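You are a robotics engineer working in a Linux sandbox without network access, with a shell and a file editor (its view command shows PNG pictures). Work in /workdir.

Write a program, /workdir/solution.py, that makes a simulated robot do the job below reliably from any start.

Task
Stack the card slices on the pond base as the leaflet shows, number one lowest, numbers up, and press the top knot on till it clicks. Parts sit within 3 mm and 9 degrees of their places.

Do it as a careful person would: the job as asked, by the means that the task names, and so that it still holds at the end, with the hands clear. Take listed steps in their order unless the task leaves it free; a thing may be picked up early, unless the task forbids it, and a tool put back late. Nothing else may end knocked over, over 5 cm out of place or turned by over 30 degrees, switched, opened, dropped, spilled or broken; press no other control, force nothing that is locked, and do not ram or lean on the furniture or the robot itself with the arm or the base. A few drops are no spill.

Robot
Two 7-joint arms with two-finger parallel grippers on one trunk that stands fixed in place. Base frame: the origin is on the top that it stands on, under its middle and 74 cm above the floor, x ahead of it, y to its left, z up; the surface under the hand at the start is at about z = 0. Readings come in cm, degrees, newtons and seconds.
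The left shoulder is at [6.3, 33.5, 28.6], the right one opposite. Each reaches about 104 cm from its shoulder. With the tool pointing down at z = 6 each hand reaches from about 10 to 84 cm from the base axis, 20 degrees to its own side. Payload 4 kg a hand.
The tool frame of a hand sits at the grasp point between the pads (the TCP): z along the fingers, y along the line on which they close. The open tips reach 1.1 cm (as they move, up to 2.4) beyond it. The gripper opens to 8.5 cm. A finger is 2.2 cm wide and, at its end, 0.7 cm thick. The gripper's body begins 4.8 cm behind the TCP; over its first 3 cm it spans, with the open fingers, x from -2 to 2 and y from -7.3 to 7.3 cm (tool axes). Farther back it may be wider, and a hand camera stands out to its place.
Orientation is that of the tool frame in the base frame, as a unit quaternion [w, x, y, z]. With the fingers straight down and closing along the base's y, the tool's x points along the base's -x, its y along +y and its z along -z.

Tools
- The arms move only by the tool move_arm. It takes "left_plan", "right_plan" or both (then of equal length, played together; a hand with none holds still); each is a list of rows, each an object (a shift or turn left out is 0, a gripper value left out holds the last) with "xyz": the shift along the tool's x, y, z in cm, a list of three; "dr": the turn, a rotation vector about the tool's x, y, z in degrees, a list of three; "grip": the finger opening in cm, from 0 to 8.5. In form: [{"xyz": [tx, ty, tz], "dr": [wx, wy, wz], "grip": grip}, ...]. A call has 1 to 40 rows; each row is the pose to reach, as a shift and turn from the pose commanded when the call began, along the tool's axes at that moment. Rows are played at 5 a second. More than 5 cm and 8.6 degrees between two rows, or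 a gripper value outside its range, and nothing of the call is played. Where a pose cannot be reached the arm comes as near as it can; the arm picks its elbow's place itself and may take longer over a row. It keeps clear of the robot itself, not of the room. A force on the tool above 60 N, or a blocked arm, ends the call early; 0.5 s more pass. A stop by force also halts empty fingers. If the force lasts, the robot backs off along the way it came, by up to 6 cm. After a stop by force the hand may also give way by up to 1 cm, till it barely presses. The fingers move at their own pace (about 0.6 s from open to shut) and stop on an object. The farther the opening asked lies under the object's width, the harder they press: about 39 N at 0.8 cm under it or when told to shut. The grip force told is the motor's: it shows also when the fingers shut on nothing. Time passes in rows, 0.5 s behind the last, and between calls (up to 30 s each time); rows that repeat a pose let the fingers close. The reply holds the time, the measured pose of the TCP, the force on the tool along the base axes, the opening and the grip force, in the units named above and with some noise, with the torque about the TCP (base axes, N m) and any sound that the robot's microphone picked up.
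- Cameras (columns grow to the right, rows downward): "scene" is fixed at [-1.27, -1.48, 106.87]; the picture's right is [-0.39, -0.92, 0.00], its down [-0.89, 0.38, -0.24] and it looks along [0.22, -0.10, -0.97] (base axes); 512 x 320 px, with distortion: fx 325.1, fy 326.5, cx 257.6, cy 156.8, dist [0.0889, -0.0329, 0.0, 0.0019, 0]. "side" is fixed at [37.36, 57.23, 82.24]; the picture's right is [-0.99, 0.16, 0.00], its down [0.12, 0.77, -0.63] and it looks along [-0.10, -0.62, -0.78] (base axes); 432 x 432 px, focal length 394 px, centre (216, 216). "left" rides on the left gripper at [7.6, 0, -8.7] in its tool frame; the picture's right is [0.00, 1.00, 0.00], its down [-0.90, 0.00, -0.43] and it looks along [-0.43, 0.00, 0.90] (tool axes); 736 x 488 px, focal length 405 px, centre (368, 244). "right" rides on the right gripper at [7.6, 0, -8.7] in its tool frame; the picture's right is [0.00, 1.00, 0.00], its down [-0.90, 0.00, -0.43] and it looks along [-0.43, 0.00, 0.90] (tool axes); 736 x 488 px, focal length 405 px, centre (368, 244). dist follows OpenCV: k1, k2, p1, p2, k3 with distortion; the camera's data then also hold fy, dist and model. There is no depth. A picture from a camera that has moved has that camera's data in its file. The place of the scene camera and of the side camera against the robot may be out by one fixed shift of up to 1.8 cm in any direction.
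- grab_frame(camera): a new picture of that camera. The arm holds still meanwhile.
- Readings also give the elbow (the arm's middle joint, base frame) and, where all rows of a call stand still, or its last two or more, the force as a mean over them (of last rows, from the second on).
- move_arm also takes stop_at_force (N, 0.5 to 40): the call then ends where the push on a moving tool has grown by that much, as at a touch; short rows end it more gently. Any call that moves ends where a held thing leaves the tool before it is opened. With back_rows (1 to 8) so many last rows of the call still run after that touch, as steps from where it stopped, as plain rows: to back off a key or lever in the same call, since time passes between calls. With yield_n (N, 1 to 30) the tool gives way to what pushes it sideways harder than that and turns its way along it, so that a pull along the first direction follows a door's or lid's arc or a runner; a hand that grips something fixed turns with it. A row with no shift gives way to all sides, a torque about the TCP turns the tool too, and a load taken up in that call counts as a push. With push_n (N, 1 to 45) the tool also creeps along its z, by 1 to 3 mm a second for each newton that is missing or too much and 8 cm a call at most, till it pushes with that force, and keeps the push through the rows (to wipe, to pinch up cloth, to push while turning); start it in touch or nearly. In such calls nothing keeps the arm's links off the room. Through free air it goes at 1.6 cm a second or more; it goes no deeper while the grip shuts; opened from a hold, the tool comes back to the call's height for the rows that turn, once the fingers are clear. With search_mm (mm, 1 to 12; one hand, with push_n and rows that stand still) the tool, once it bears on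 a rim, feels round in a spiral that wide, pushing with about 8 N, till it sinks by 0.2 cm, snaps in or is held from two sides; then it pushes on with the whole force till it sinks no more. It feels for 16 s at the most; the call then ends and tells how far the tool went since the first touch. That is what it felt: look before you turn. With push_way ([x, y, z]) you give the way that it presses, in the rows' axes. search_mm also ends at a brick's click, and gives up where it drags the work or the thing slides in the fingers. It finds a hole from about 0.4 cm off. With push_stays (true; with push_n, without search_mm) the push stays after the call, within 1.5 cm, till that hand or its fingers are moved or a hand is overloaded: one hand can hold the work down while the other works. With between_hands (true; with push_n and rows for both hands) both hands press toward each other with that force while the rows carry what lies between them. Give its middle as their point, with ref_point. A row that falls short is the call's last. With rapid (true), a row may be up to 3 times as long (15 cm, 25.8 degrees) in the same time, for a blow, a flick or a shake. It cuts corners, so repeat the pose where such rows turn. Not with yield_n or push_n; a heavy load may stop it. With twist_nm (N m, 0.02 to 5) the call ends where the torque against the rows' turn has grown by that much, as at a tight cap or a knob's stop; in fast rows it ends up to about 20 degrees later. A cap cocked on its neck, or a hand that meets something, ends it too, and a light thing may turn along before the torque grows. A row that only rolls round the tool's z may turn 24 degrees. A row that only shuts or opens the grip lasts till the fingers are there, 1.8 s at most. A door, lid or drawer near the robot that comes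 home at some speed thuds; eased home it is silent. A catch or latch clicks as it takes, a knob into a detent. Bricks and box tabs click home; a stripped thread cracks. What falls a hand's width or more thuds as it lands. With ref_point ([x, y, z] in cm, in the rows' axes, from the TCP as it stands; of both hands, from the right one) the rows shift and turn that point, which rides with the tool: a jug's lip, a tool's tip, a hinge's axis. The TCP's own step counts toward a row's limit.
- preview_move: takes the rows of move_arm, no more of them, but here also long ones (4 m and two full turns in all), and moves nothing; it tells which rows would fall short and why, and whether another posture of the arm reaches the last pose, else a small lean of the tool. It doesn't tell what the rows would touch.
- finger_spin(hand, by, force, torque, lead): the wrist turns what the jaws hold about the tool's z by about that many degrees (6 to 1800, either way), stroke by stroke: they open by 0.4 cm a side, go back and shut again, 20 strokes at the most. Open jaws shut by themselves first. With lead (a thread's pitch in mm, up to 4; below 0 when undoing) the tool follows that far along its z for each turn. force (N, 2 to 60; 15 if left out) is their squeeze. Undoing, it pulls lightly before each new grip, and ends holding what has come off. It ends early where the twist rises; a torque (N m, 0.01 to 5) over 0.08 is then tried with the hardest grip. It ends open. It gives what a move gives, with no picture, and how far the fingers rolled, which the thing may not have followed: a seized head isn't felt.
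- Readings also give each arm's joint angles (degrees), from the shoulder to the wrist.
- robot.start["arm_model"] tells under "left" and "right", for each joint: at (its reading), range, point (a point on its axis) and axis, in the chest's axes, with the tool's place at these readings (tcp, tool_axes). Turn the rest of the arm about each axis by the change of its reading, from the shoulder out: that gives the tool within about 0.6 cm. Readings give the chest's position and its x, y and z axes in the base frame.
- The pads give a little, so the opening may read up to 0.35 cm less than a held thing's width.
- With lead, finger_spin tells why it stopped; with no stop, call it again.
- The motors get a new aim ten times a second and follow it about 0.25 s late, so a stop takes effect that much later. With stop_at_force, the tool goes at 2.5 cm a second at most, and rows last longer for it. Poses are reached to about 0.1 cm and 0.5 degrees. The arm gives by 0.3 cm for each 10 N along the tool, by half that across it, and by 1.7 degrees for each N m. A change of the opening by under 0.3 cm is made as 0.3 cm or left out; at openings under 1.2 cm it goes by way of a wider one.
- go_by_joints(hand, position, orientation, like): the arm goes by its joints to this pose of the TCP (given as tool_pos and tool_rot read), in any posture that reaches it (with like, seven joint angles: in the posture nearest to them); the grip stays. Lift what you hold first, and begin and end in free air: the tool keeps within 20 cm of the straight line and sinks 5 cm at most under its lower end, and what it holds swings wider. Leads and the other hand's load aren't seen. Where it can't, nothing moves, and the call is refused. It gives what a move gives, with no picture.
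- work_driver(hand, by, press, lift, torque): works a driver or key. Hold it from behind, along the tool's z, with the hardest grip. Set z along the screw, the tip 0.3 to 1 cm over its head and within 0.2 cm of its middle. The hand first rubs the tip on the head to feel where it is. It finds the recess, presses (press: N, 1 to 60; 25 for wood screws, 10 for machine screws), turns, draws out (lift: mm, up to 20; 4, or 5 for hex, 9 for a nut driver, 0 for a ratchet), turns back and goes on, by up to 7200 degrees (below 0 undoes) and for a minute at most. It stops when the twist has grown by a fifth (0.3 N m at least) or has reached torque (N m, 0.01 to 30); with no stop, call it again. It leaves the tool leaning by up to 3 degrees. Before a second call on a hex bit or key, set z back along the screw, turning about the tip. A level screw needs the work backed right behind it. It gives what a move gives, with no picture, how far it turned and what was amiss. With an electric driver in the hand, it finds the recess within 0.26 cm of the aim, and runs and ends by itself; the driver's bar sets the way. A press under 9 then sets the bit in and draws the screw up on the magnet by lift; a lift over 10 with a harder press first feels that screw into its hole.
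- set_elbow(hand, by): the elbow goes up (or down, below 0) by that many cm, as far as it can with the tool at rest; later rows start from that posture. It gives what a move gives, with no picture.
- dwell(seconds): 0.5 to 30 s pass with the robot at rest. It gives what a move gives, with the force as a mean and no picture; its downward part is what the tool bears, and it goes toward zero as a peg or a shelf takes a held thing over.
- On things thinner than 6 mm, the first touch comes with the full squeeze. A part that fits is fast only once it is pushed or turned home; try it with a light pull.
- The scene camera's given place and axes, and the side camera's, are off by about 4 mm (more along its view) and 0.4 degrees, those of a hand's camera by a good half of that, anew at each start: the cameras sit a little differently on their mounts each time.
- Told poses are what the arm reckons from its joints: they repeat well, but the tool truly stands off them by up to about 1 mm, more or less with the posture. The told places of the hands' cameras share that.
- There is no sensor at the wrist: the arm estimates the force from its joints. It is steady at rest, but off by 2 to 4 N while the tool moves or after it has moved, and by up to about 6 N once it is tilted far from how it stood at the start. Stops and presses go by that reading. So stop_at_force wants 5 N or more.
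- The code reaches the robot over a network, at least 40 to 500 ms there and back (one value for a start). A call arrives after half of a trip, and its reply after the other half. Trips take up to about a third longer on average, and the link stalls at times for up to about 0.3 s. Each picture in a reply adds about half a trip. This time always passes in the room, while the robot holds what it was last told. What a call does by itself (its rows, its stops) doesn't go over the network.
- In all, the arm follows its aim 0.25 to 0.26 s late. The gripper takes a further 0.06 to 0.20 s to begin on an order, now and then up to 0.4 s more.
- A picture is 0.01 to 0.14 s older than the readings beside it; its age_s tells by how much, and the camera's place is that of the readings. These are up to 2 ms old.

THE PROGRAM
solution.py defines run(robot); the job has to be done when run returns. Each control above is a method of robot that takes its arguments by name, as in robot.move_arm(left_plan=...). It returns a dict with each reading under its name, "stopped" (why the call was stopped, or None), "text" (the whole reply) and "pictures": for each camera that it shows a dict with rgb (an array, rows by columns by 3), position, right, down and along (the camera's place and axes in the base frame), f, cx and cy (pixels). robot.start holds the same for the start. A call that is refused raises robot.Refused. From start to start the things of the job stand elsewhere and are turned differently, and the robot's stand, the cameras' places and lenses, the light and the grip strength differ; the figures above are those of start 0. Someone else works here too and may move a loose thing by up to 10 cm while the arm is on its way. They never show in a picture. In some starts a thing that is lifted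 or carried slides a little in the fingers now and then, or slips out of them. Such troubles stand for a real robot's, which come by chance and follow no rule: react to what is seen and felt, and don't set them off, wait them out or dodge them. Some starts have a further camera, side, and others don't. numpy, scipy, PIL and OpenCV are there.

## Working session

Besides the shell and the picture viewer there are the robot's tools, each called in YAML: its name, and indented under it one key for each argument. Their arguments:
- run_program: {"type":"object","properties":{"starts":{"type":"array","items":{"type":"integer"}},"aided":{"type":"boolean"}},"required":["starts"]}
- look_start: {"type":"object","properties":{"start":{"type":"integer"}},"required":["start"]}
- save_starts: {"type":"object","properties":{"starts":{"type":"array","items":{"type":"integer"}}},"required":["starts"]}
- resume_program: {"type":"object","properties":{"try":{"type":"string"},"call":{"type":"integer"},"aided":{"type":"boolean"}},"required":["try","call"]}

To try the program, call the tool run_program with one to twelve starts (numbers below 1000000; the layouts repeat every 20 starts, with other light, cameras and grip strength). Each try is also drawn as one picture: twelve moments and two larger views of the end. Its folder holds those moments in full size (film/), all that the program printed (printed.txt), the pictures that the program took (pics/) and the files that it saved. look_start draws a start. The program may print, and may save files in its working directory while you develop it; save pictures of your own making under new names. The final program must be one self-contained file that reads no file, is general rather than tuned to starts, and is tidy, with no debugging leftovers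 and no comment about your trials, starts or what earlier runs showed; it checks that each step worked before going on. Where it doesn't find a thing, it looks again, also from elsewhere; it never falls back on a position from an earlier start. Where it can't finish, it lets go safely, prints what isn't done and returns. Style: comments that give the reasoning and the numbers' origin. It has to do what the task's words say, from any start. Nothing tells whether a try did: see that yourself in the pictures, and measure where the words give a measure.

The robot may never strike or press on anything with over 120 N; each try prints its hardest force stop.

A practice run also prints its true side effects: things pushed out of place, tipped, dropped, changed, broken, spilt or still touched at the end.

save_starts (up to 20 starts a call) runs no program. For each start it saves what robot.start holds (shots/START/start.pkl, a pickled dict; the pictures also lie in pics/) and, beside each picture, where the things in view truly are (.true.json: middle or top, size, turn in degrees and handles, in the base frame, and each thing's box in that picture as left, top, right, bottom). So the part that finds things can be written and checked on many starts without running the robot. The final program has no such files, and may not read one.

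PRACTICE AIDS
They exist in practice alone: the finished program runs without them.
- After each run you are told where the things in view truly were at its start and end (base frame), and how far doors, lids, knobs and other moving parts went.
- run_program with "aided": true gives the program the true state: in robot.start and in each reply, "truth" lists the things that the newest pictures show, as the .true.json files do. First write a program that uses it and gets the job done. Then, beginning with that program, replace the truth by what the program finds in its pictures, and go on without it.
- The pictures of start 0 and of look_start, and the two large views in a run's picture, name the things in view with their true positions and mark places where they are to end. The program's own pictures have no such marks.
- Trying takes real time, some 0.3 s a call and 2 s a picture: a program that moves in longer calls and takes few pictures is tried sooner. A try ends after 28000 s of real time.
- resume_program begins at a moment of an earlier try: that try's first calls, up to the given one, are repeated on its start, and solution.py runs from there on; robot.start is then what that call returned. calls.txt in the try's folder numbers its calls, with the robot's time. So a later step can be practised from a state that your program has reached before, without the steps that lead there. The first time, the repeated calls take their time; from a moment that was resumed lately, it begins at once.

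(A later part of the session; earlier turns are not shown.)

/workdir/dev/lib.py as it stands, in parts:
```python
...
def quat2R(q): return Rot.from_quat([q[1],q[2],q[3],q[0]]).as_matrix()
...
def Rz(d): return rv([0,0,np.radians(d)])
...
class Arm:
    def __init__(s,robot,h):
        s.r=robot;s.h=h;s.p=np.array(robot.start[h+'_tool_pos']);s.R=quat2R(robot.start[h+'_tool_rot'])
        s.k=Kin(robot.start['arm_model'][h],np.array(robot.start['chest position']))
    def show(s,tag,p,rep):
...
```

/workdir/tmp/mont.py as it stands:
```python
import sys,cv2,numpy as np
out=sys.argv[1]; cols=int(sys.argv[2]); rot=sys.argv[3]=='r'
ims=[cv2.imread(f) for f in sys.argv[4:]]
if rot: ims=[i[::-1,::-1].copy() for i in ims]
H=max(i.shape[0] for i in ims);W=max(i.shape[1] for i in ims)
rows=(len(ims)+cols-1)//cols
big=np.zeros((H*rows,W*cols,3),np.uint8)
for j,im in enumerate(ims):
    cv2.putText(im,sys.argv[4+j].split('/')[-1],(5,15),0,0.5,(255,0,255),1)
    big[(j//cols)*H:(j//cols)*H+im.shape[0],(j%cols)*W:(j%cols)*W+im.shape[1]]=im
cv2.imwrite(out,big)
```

```bash
cd /workdir; grep -v -E "^go|^(left|right)_|chest" runs/003_start0/printed.txt | cut -c1-170 | head -75; ls runs/003_start0/pics/*.png | xargs -n1 basename | tr '\n' ' '
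```

```text
   want [-22.   3.  -0. 102.   0.  76. 112.]
jump right [ 36. -45.  32.] [35.99, -44.95, 32.04] None [-22.2, 2.4, -0.1, 101.7, -0.1, 75.9, 112.2] [0.4, 0.8, 1.5] 8.51 0.0 7.0
time_s: 7.0
   want [-22.   3.  -0. 102.   0.  76. 112.]
jump left [36. 45. 32.] [35.98, 44.98, 31.99] None [-15.0, 2.2, 7.3, 101.9, -0.2, 75.8, 112.2] [1.5, 1.6, 2.3] 8.51 0.0 10.1
   want [65. 12.  0. 90.  0. 78. 25.]
jump left [22.9 -3.  32. ] [22.85, -3.03, 31.96] None [60.9, 12.8, -4.9, 89.7, 1.1, 77.8, 24.1] [-1.4, 3.0, 1.2] 8.51 0.0 16.1
   want [ 65.  12.   0.  90.   0.  78. 115.]
jump left [22.9 -3.  32. ] [22.89, -3.04, 31.99] None [61.3, 12.6, -4.2, 89.8, 0.8, 77.7, 114.4] [1.1, 0.9, 2.4] 8.51 0.0 24.3
   want [65. 12.  0. 90.  0. 78. 25.]
jump left [22.9 -3.  32. ] [22.89, -3.04, 31.97] None [63.5, 12.6, -1.5, 89.8, 0.3, 77.8, 25.2] [0.6, 0.4, 0.0] 8.51 0.1 32.5
   want [65. 12.  0. 90.  0. 78. 70.]
jump left [22.9 -3.  32. ] [22.89, -3.02, 32.04] None [65.7, 12.4, 1.2, 89.8, -0.2, 77.8, 70.4] [0.2, 0.9, 1.7] 8.51 0.1 39.2
   want [ 65.  12.   0.  90.   0.  78. -65.]
jump left [22.9 -3.  32. ] [22.86, -3.01, 31.99] None [65.8, 12.3, 1.3, 90.1, -0.1, 77.5, -64.5] [1.4, 2.1, 0.6] 8.51 0.1 48.9
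   want [ 72.  16.   0. 109.   6.  74.  15.]
jump left [17.4   8.   21.75] [17.41, 7.97, 21.74] None [70.2, 16.3, -2.3, 109.0, 6.7, 74.1, 14.8] [0.7, 0.7, 1.6] 8.51 0.1 55.9
   want [  72.   17.    0.  108.    6.   74. -165.]
jump left [17.4   7.45 21.55] [17.41, 7.49, 21.55] None [73.6, 16.7, 1.7, 108.7, 5.8, 73.6, -164.4] [1.2, 0.5, 1.8] 8.51 0.1 69.0
   want [ 47.   7.   0. 117.   0.  56.  43.]
jump left [27.4  10.29 22.05] [27.42, 10.28, 22.03] None [44.8, 7.0, -2.0, 116.5, 0.5, 56.7, 42.7] [0.0, 2.9, 0.8] 8.51 0.0 83.5
   want [  47.    7.   -0.  116.    0.   57. -137.]
jump left [27.4   9.71 22.05] [27.36, 9.75, 22.02] None [50.8, 7.2, 4.2, 116.3, -0.8, 56.5, -136.0] [0.8, 1.0, 1.2] 8.51 0.1 96.7
   want [41. 21.  0. 97.  0. 62. 49.]
jump left [38.3   4.79 22.05] [38.28, 4.81, 22.02] None [39.6, 21.3, -2.0, 96.8, 1.0, 62.2, 48.1] [-0.7, 1.4, 1.4] 8.51 0.1 110.1
   want [  42.   22.    0.   96.    0.   62. -132.]
jump left [38.3   4.21 22.05] [38.32, 4.26, 22.07] None [42.5, 21.4, 1.3, 96.5, -0.4, 61.9, -131.2] [1.1, 0.6, 1.7] 8.51 0.0 123.4
   want [  1.   1.   0. 130.  -0.  69.  -1.]
jump left [20.1  32.5  20.85] [20.1, 32.5, 20.86] None [2.3, 1.1, 1.4, 130.0, -0.3, 68.6, -0.8] [1.7, 1.6, 1.2] 8.51 0.2 134.2
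   want [-22.   3.  -0. 102.   0.  76. 112.]
jump left [36. 45. 32.] [35.98, 45.01, 31.99] None [-9.6, 2.3, 13.0, 101.9, -0.4, 76.1, 112.7] [0.9, 1.1, 1.7] 8.51 0.1 144.8
refused right [18.1   32.79  21.151] [  80.   57.    0.   31.    0.   92. -170.] it found no way there; nothing moved
refused right [18.1        30.49773489 20.84908146] [  77.   37.    0.   76.   -6.   48. -164.] it found no way there; nothing moved
refused right [18.1   32.21  21.151] [79. 56.  0. 34.  0. 90. 11.] it found no way there; nothing moved
refused right [18.1        29.95271317 20.65070978] [77. 36.  0. 77. -6. 47. 16.] it found no way there; nothing moved
   want [ 80.  57.   0.  33.   0.  91. -80.]
jump right [17.81 32.5  21.15] [17.86, 32.51, 21.09] None [80.0, 56.8, 1.2, 32.5, -0.9, 90.9, -79.4] [0.5, 0.0, 0.9] 8.51 0.0 156.0
   want [-22.   3.  -0. 102.   0.  76. 112.]
jump right [ 36. -45.  32.] [36.01, -44.99, 31.99] None [-17.4, 2.5, 5.1, 101.6, -0.4, 76.1, 112.3] [1.0, 0.7, 1.6] 8.51 0.0 170.5
   want [ 23.   9.   0. 114.   0.  57.  67.]
jump left [36.4  20.29 22.05] [36.43, 20.28, 22.06] None [21.0, 9.2, -1.9, 113.8, 0.6, 57.1, 66.8] [0.2, 1.6, 0.6] 8.51 0.1 173.7
   want [  24.    9.    0.  114.    0.   57. -114.]
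jump left [36.4  19.71 22.05] [36.41, 19.71, 22.03] None [24.9, 9.2, 1.9, 113.9, -0.5, 56.8, -112.6] [-0.1, 2.6, 0.1] 8.51 0.0 186.8
   want [  1.   9.   0. 116.   0.  55.  89.]
jump left [38.5  32.59 21.15] [38.54, 32.64, 21.17] None [-0.6, 9.3, -1.0, 115.5, 0.0, 55.3, 89.8] [0.1, 1.4, 1.1] 8.51 0.0 201.1
   want [  2.   9.   0. 116.   0.  55. -92.]
jump left [38.5  32.01 21.15] [38.46, 31.97, 21.12] None [3.7, 9.1, 2.5, 116.0, -0.6, 54.8, -90.8] [-0.1, 2.5, -0.1] 8.51 0.1 214.3
   want [ 27.  23.   0.  95.   0.  62. 153.]
jump left [45.59 13.2  21.55] [45.64, 13.23, 21.53] None [24.0, 23.3, -3.4, 94.7, 1.7, 62.1, 151.9] [-0.2, 1.2, -0.4] 8.51 0.0 230.7
   want [26. 23.  0. 96.  0. 62. 84.]
jump left [45.4  13.47 21.55] [45.44, 13.46, 21.56] None [25.2, 22.8, -1.6, 95.5, 0.9, 61.7, 82.9] [0.8, 2.3, 1.1] 8.51 0.1 238.4
   want [-22.   3.  -0. 102.   0.  76. 112.]
jump left [36. 45. 32.] [35.93, 45.06, 32.04] None [-17.8, 2.2, 4.7, 101.9, -0.3, 75.7, 112.6] [0.5, 0.5, 1.4] 8.51 0.0 245.4
   want [  19.    9.    0.  114.    0.   57. -109.]
jump right [ 36.9  -22.21  22.05] [36.92, -22.16, 22.02] None [19.6, 8.9, 0.6, 114.2, -0.1, 57.1, -108.6] [0.1, -0.4, 0.3] 8.51 0.1 257.3
   want [ 18.   9.   0. 115.   0.  57.  72.]
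jump right [ 36.9  -22.79  22.05] [36.92, -22.85, 22.02] None [16.1, 8.6, -2.0, 114.6, 0.3, 56.9, 71.7] [0.9, 0.2, 1.4] 8.51 0.1 270.6
   want [  64.    3.    0.  127.    9.   69. -159.]
jump right [ 17.4  -19.95  21.55] [17.42, -20.01, 21.5] None [55.6, 3.0, -8.8, 126.6, 9.7, 68.9, -159.3] [2.1, -0.2, 0.8] 8.51 0.1 286.2
   want [ 64.   2.  -0. 127.   9.  69.  22.]
jump right [ 17.4  -20.5   21.75] [17.4, -20.5, 21.75] None [56.2, 2.0, -7.5, 127.1, 9.6, 69.3, 21.1] [1.9, -0.4, 0.6] 8.51 0.1 299.5
   want [  48.   10.    0.  118.   14.   68. -145.]
jump right [ 27.4  -19.95  21.55] [27.41, -19.97, 21.58] None [50.3, 9.7, 3.2, 118.4, 14.0, 67.4, -144.2] [0.9, 0.0, -0.1] 8.51 0.0 311.9
   want [ 47.   9.   0. 119.  15.  68.  35.]
jump right [ 27.4  -20.5   21.75] [27.36, -20.47, 21.73] None [42.8, 9.3, -4.7, 118.6, 15.2, 67.9, 34.7] [2.0, -0.5, 1.1] 8.51 0.0 325.0
   want [-50.   9.   0. 121. -14.  66. -32.]
jump right [ 25.4  -45.9   20.85] [25.4, -45.87, 20.89] None [-47.8, 8.7, 3.2, 121.4, -14.1, 66.5, -31.4] [0.4, -0.4, 1.4] 8.51 0.1 333.2
   want [-51.  10.   0. 121. -14.  66. 148.]
jump right [ 25.4  -46.45  20.65] [25.4, -46.46, 20.7] None [-53.0, 9.6, -1.7, 120.8, -13.3, 66.2, 148.2] [0.1, 0.4, 1.1] 8.51 0.0 346.5
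   want [  29.    4.    0.  126.   20.   62. -130.]
jump right [ 29.8  -30.55  21.55] [29.83, -30.53, 21.5] None [21.9, 4.3, -7.3, 125.3, 20.7, 62.2, -130.7] [3.0, -0.5, 0.6] 8.51 0.0 364.5
   want [-29.   4.   0. 125. -20.  62. 130.]
jump right [ 29.8  -35.65  21.55] [29.82, -35.66, 21.58] None [-22.0, 3.9, 7.5, 125.4, -19.8, 62.6, 130.4] [0.4, 1.3, 1.8] 8.51 0.0 381.6
   want [ -3.   4.   0. 125.   1.  71.   3.]
jump right [ 22.4  -34.5   21.75] [22.43, -34.44, 21.72] None [-3.4, 3.6, -0.1, 125.4, 1.2, 71.1, 3.0] [1.4, 0.4, 1.4] 8.51 0.1 392.1
000_left.png 000_right.png 000_scene.png 000_side.png 004_scene.png 005_left.png 006_right.png 010_left.png 015_left.png 020_left.png 025_left.png 030_left.png 035_left.png 040_left.png 045_left.png 050_left.png 055_left.png 060_left.png 065_left.png 077_right.png 084_left.png 089_left.png 094_left.png 099_left.png 104_left.png 108_left.png 116_right.png 120_right.png 125_right.png 130_right.png 135_right.png 139_right.png 144_right.png 148_right.png 153_right.png 157_right.png 162_right.png 167_right.png 174_left.png 176_left.png 178_left.png 180_left.png 182_left.png 183_right.png 185_left.png 186_right.png 188_left.png 189_right.png 191_left.png 192_right.png 194_left.png 195_right.png 197_left.png 198_right.png 200_left.png 201_right.png 
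```

```bash
cd /workdir; P=runs/003_start0/pics; python3 tmp/mont.py tmp/m.png 2 r $P/010_left.png $P/015_left.png $P/020_left.png $P/025_left.png $P/030_left.png $P/104_left.png;  python3 tmp/mont.py tmp/m2.png 2 r $P/174_left.png $P/176_left.png $P/178_left.png $P/180_left.png 
```

```text
(no output)
```

View /workdir/tmp/m.png

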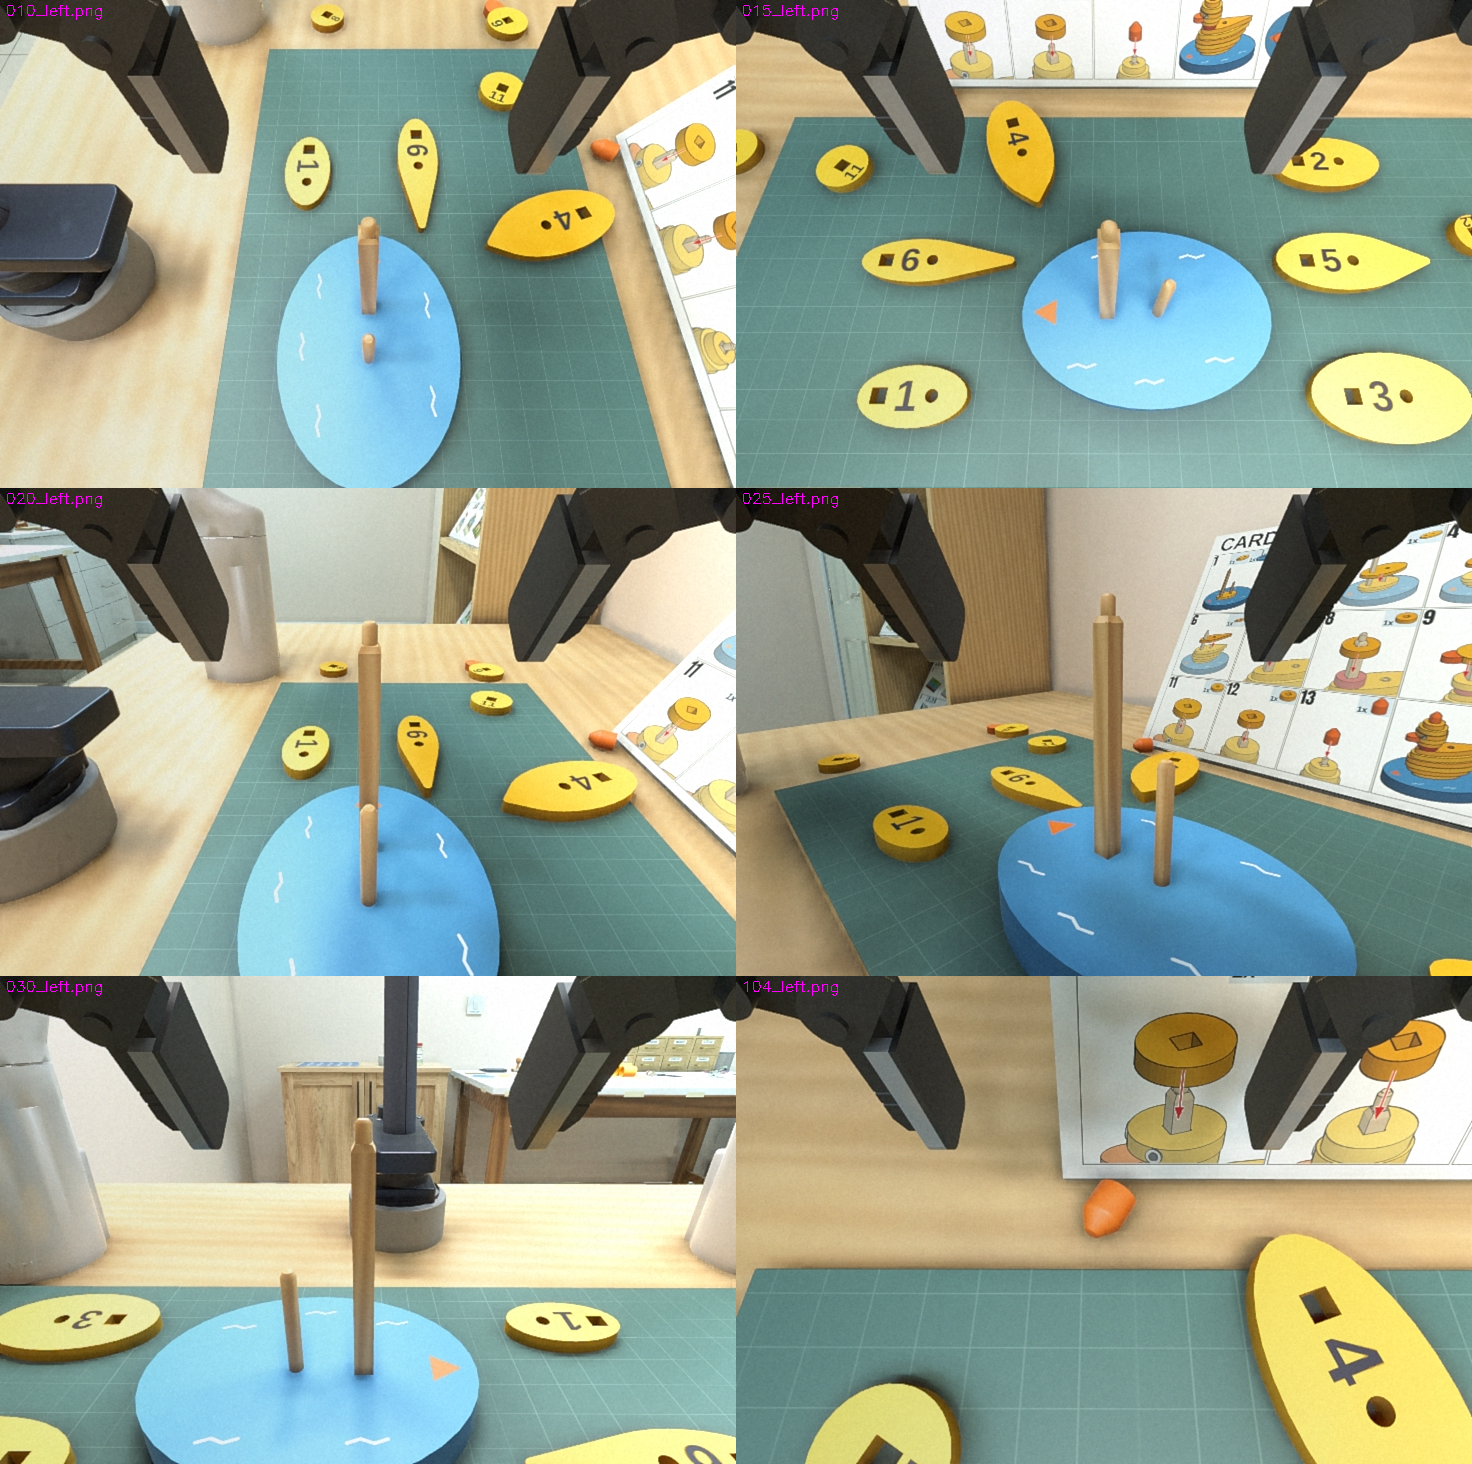

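View /workdir/tmp/m2.png

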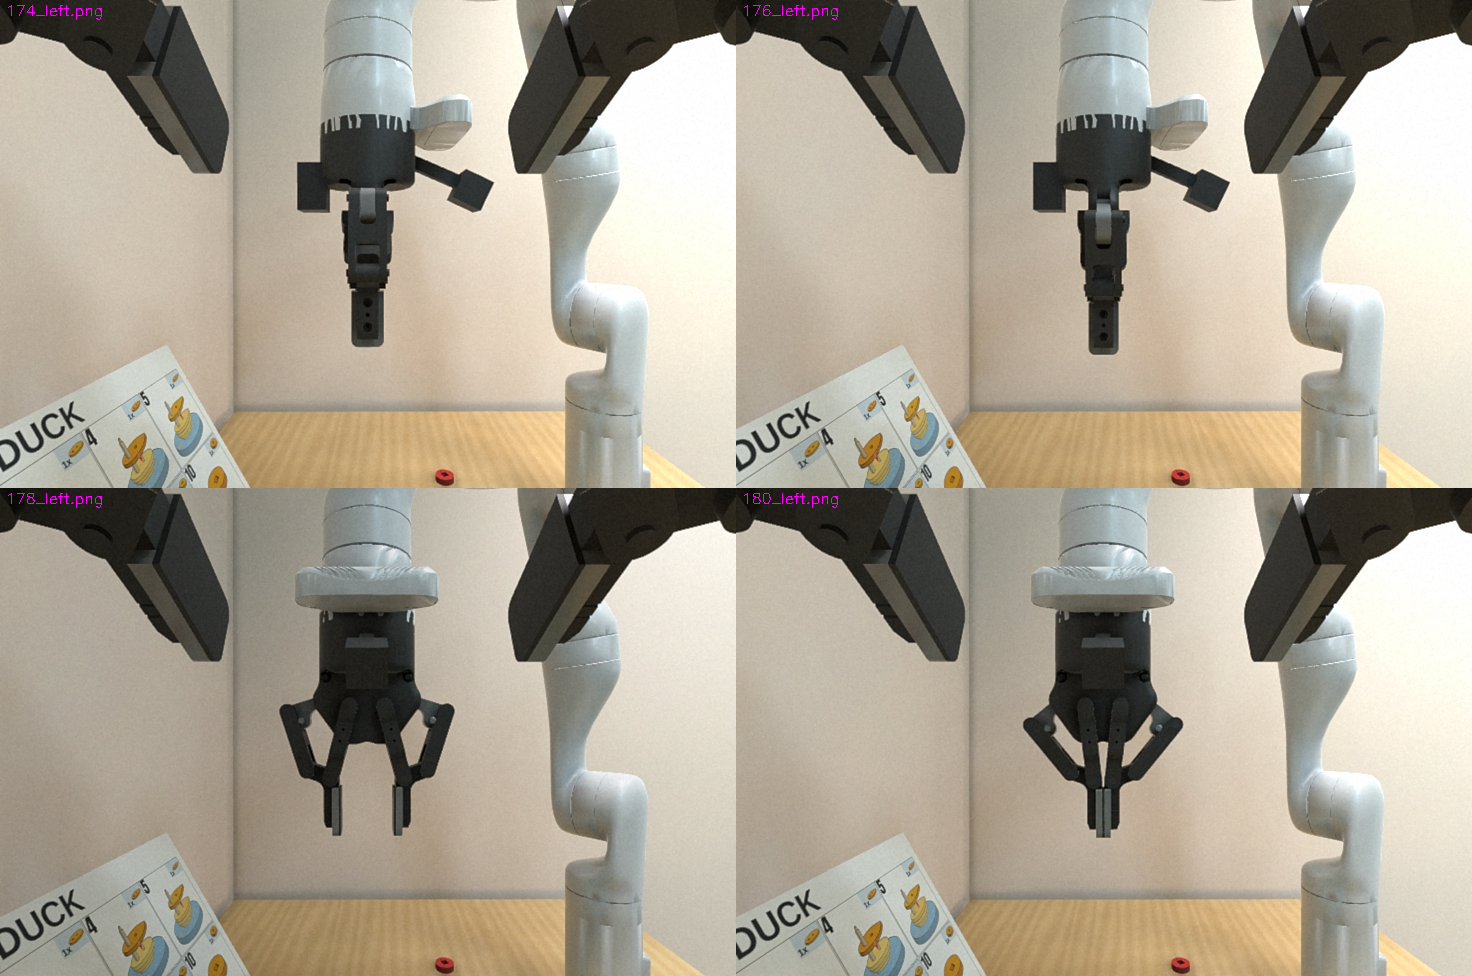

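```bash
cd /workdir; cat > dev/vis.py <<'E'
import numpy as np, cv2, json, pickle
def load(path):
    c=json.load(open(path+'.json')); c={k:(np.array(v) if isinstance(v,list) else v) for k,v in c.items()}
    c['rgb']=cv2.imread(path+'.png')[...,::-1].copy(); return c
def proj(c,X):
    d=np.asarray(X,float)-c['position']; z=d@c['along']; x=d@c['right']/z; y=d@c['down']/z
    if 'dist' in c:
        k1,k2,p1,p2,k3=c['dist']; r=x*x+y*y; g=1+k1*r+k2*r*r+k3*r**3
        x,y=x*g+2*p1*x*y+p2*(r+2*x*x),y*g+p1*(r+2*y*y)+2*p2*x*y
    return np.stack([c['f']*x+c['cx'],c.get('fy',c['f'])*y+c['cy']],-1)
def rect(c,o,ex,ey,xr,yr,s,grid=1,gain=1,off=0.5):
    xs=np.arange(xr[0],xr[1],1/s); ys=np.arange(yr[1],yr[0],-1/s)
    X=np.array(o)+xs[None,:,None]*np.array(ex)+ys[:,None,None]*np.array(ey)
    uv=(proj(c,X)-off).astype(np.float32)
    im=cv2.remap(c['rgb'],uv[...,0],uv[...,1],cv2.INTER_CUBIC)
    im=np.clip(255*(im/255.)**(1/gain),0,255).astype(np.uint8)[...,::-1].copy()
    if grid:
        ov=im.copy()
        for x in np.arange(np.ceil(xr[0]/grid),xr[1]/grid)*grid:
            u=int(round((x-xr[0])*s)); cv2.line(ov,(u,0),(u,im.shape[0]),(255,0,255),1); cv2.putText(im,'%g'%round(x,2),(u+1,10),0,0.35,(0,0,255),1)
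        for y in np.arange(np.ceil(yr[0]/grid),yr[1]/grid)*grid:
            v=int(round((yr[1]-y)*s)); cv2.line(ov,(0,v),(im.shape[1],v),(255,0,255),1); cv2.putText(im,'%g'%round(y,2),(1,v-1),0,0.35,(0,0,255),1)
        im=cv2.addWeighted(im,0.7,ov,0.3,0)
    return im
def hcat(ims):
    H=max(i.shape[0] for i in ims); return np.hstack([np.pad(i,((0,H-i.shape[0]),(0,4),(0,0))) for i in ims])
def vcat(ims):
    W=max(i.shape[1] for i in ims); return np.vstack([np.pad(i,((0,4),(0,W-i.shape[1]),(0,0))) for i in ims])
E
cat > tmp/a.py <<'E'
import sys; sys.path.insert(0,'dev')
from vis import *
P='runs/003_start0/pics/'
a=rect(load(P+'176_left'),(38.02,-9.99,32.99),(-1,0,0),(0,0,1),(-8,11),(-4,24),32,gain=2)
b=rect(load(P+'178_left'),(38.03,-9.99,32.97),(-1,0,0),(0,0,1),(-9,9),(-4,24),32,gain=2)
cv2.imwrite('tmp/m.png',hcat([a,b]))
a=rect(load(P+'030_left'),(22.9,-3,0),(0,1,0),(0,0,1),(-5.5,2),(1,17.5),55,gain=1,grid=.5)
b=rect(load(P+'020_left'),(22.9,-3,0),(1,0,0),(0,0,1),(-2,2),(1,17.5),55,gain=1,grid=.5)
c=rect(load(P+'030_left'),(22.9,-3,0),(0,1,0),(0,0,1),(-1.2,1.2),(13.5,17),250,gain=1,grid=.2)
cv2.imwrite('tmp/m2.png',hcat([a,b,c]))
E
python3 tmp/a.py
```

```text
(no output)
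```

View /workdir/tmp/m.png

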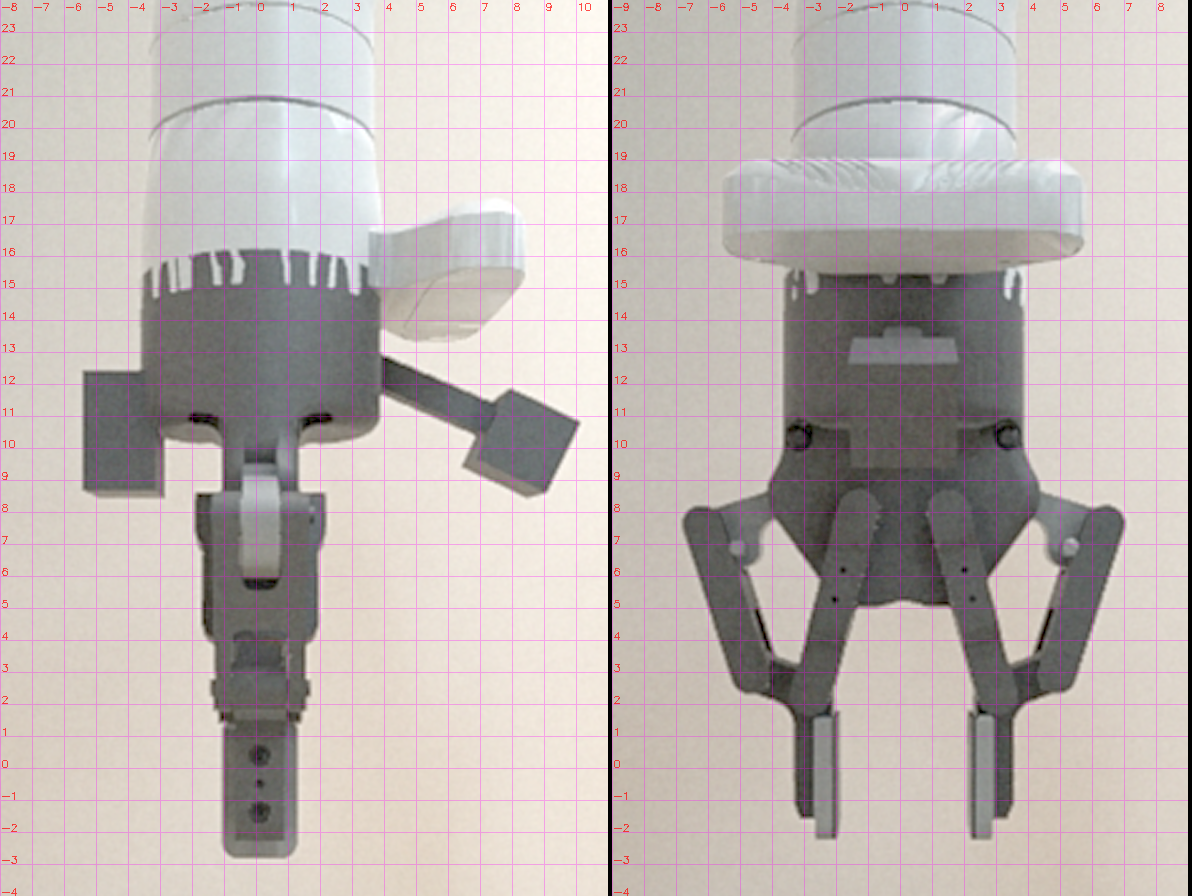

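View /workdir/tmp/m2.png

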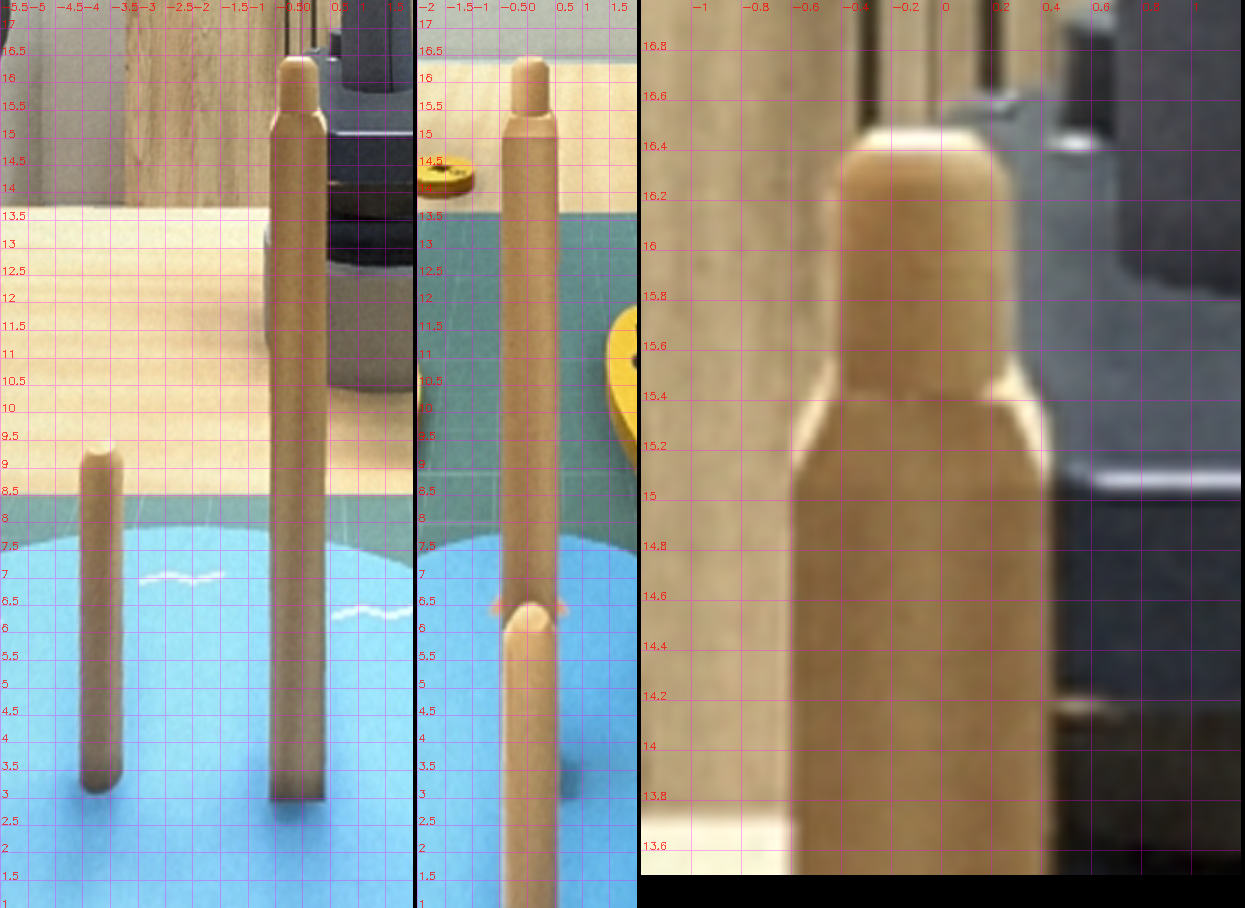

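```bash
cd /workdir
cat > tmp/a.py <<'E'
import sys; sys.path.insert(0,'dev')
from vis import *; from lib import *
np.set_printoptions(precision=3,suppress=True,linewidth=200)
st,log=pickle.load(open('runs/003_start0/log.pkl','rb'))
last=None
for i,(n,k,rep) in enumerate(log):
    if n=='grab_frame' and k['camera']!='scene':
        h=k['camera'];c=rep['pictures'][h];R=quat2R(last[h+'_tool_rot'])
        if i<125: print(h,R.T@(c['position']-last[h+'_tool_pos']),R.T@c['along'],R.T@c['right'])
    elif n!='grab_frame': last=rep
print(rep.keys()); print(last['text']); print(log[3][2].keys())
P='runs/003_start0/pics/'
T=pickle.load(open('tmp/T.pkl','rb'))[0]
ims=[]
for k,f in [(1,'035_left'),(2,'116_right'),(3,'130_right'),(4,'055_left'),(5,'139_right'),(6,'045_left')]:
    t=T[k];R=Rz(t['yaw']);ims.append(rect(load(P+f),np.array(t['centre'])+[0,0,.5],R[:,0],R[:,1],(-6.8,6.8),(-3.5,3.5),44))
a=vcat([hcat(ims[:2]),hcat(ims[2:4]),hcat(ims[4:])])
ims=[]
for k,f in [(7,'144_right'),(8,'065_left'),(9,'094_left'),(10,'162_right'),(11,'084_left'),(12,'153_right')]:
    t=T[k];R=Rz(t['yaw']);ims.append(rect(load(P+f),np.array(t['centre'])+[0,0,.5],R[:,0],R[:,1],(-3.6,3.6),(-3,3),55))
cv2.imwrite('tmp/m.png',vcat([a,hcat(ims[:3]),hcat(ims[3:])]))
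E
python3 tmp/a.py
```

```text
left [ 7.525  0.031 -8.721] [-0.432 -0.001  0.902] [-0.005  1.    -0.001]
right [ 7.442  0.083 -8.769] [-0.43  -0.001  0.903] [-0.004  1.    -0.001]
left [ 7.501  0.055 -8.762] [-0.429 -0.002  0.903] [-0.003  1.     0.001]
left [ 7.537  0.09  -8.685] [-0.431  0.     0.902] [-0.002  1.    -0.001]
left [ 7.53  -0.017 -8.696] [-0.431 -0.001  0.902] [-0.     1.     0.001]
left [ 7.586  0.065 -8.671] [-0.431 -0.001  0.902] [-0.002  1.    -0.   ]
left [ 7.515 -0.05  -8.705] [-0.429 -0.002  0.903] [-0.001  1.     0.002]
left [ 7.504  0.055 -8.739] [-0.43  -0.002  0.903] [-0.002  1.     0.001]
left [ 7.594 -0.022 -8.699] [-0.43  -0.     0.903] [-0.001  1.    -0.   ]
left [ 7.53   0.046 -8.72 ] [-0.43  -0.003  0.903] [-0.002  1.     0.002]
left [ 7.62  -0.076 -8.7  ] [-0.43  -0.     0.903] [-0.002  1.    -0.001]
left [ 7.543  0.032 -8.712] [-0.431 -0.001  0.902] [-0.003  1.    -0.   ]
left [ 7.64  -0.034 -8.68 ] [-0.429 -0.002  0.903] [-0.004  1.     0.   ]
left [ 7.501 -0.057 -8.753] [-0.427 -0.002  0.904] [-0.003  1.     0.001]
right [ 7.628  0.128 -8.785] [-0.431 -0.002  0.902] [-0.002  1.     0.001]
left [ 7.503  0.082 -8.722] [-0.431 -0.001  0.903] [-0.002  1.    -0.   ]
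left [ 7.595 -0.082 -8.752] [-0.429 -0.     0.903] [-0.002  1.    -0.001]
left [ 7.555  0.058 -8.758] [-0.431 -0.003  0.902] [-0.002  1.     0.002]
left [ 7.598 -0.008 -8.711] [-0.43  -0.001  0.903] [-0.003  1.    -0.   ]
left [ 7.64   0.055 -8.73 ] [-0.431 -0.001  0.902] [-0.004  1.    -0.   ]
left [ 7.543  0.    -8.711] [-0.431 -0.002  0.902] [-0.002  1.     0.002]
right [ 7.612 -0.014 -8.739] [-0.431 -0.002  0.902] [-0.003  1.     0.001]
right [ 7.48   0.074 -8.8  ] [-0.429  0.001  0.903] [-0.001  1.    -0.001]
right [ 7.694 -0.029 -8.788] [-0.433 -0.003  0.901] [-0.003  1.     0.002]
right [ 7.449  0.063 -8.834] [-0.428 -0.     0.904] [-0.003  1.    -0.001]
right [ 7.688 -0.058 -8.803] [-0.433 -0.004  0.901] [-0.002  1.     0.003]
right [ 7.476  0.047 -8.754] [-0.427 -0.     0.904] [-0.002  1.    -0.001]
right [ 7.625 -0.051 -8.872] [-0.43  -0.003  0.903] [-0.003  1.     0.002]
right [ 7.57   0.083 -8.852] [-0.432  0.001  0.902] [-0.002  1.    -0.002]
right [ 7.674 -0.05  -8.75 ] [-0.433 -0.002  0.901] [-0.002  1.     0.001]
dict_keys(['stopped', 'text', 'taken', 'truth', 'pictures'])
time_s: 455.5
left_tool_pos: [38.01, 10.91, 42.12]
left_tool_rot: [0.377, 0.6, 0.597, -0.377]
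left_contact_force: [0.9, -0.3, 1.2]
left_mean force: [0.88, -0.32, 1.01]
left_moment: [0.47, 0.14, -0.21]
left_opening: 8.51
left_finger_force: 0.1
left_joint angles: [-7.1, 6.6, 3.8, 111.7, -62.8, 87.1, -59.8]
left_elbow: [10.8, 34.1, 70.4]
right_tool_pos: [38.03, -9.99, 32.97]
right_tool_rot: [-0.001, 0.707, 0.707, -0.001]
right_contact_force: [-0.2, 0.4, 2.0]
right_mean force: [-0.13, 0.37, 2.01]
right_moment: [-0.03, 0.09, -0.02]
right_opening: 8.48
right_finger_force: 0.1
right_joint angles: [36.6, 11.8, 1.6, 89.0, -0.5, 79.4, 55.0]
right_elbow: [13.21, -28.3, 69.8]
right joints allow a turn about the tool's z of: [240.0, -130.0]
chest position: [-0.0, 0.0, 28.6]
chest axes: [[1.0, 0.0, 0.0], [0.0, 1.0, 0.0], [0.0, 0.0, 1.0]]
dict_keys(['stopped', 'text', 'taken', 'truth', 'pictures'])
```

View /workdir/tmp/m.png

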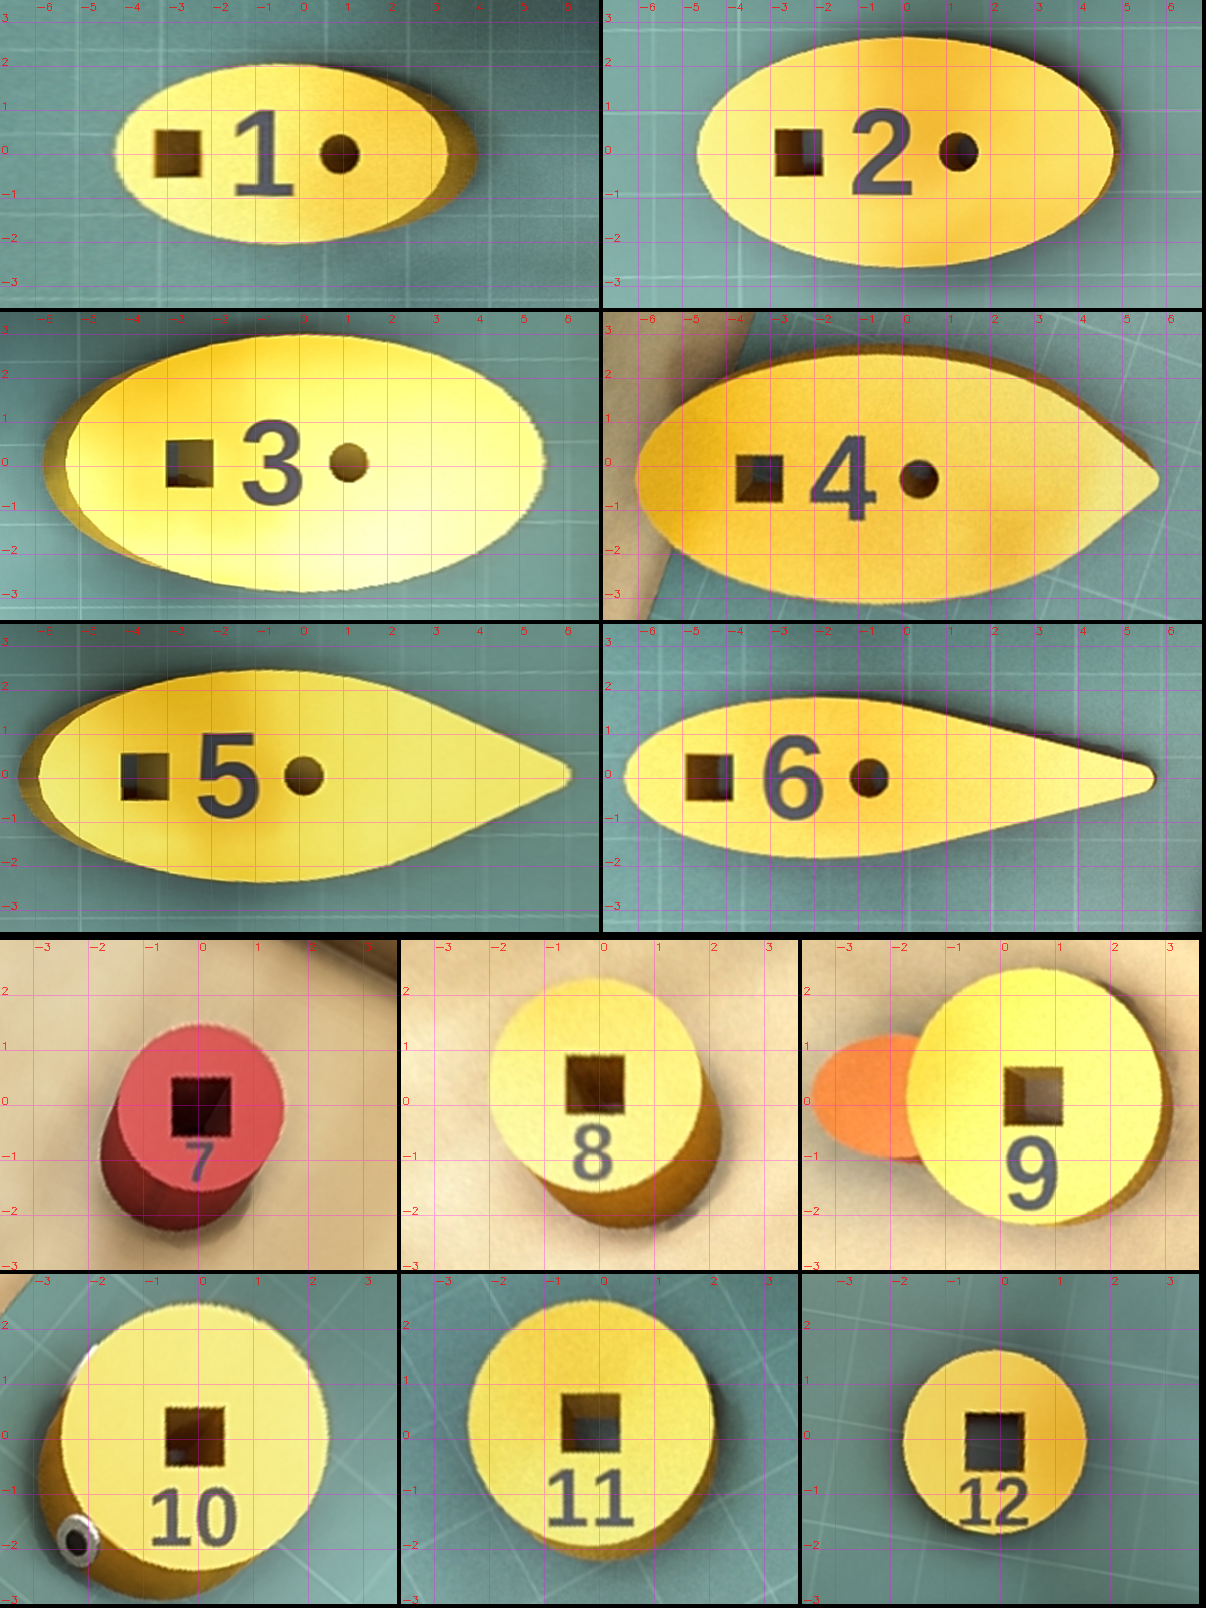

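```bash
cd /workdir; cat > tmp/a.py <<'E'
import sys; sys.path.insert(0,'dev')
from vis import *; from lib import *
P='runs/003_start0/pics/'
def g(im): return np.clip(255*(im/255.)**0.5,0,255).astype(np.uint8)
a=[cv2.resize(g(cv2.imread(P+f'{n}_right.png'))[280:,:],None,fx=1,fy=1) for n in (183,186,189,192,195,201)]
b=[]
for i in (0,5,7):
    s=pickle.load(open(f'shots/{i}/start.pkl','rb'))
    im=g(s['pictures']['left']['rgb'][...,::-1]); b.append(cv2.resize(im[290:488,90:250],None,fx=3,fy=3,interpolation=cv2.INTER_CUBIC))
cv2.imwrite('tmp/m.png',vcat([hcat(a[:2]),hcat(a[2:4]),hcat(a[4:]),hcat(b)]))
E
python3 tmp/a.py
```

```text
(no output)
```

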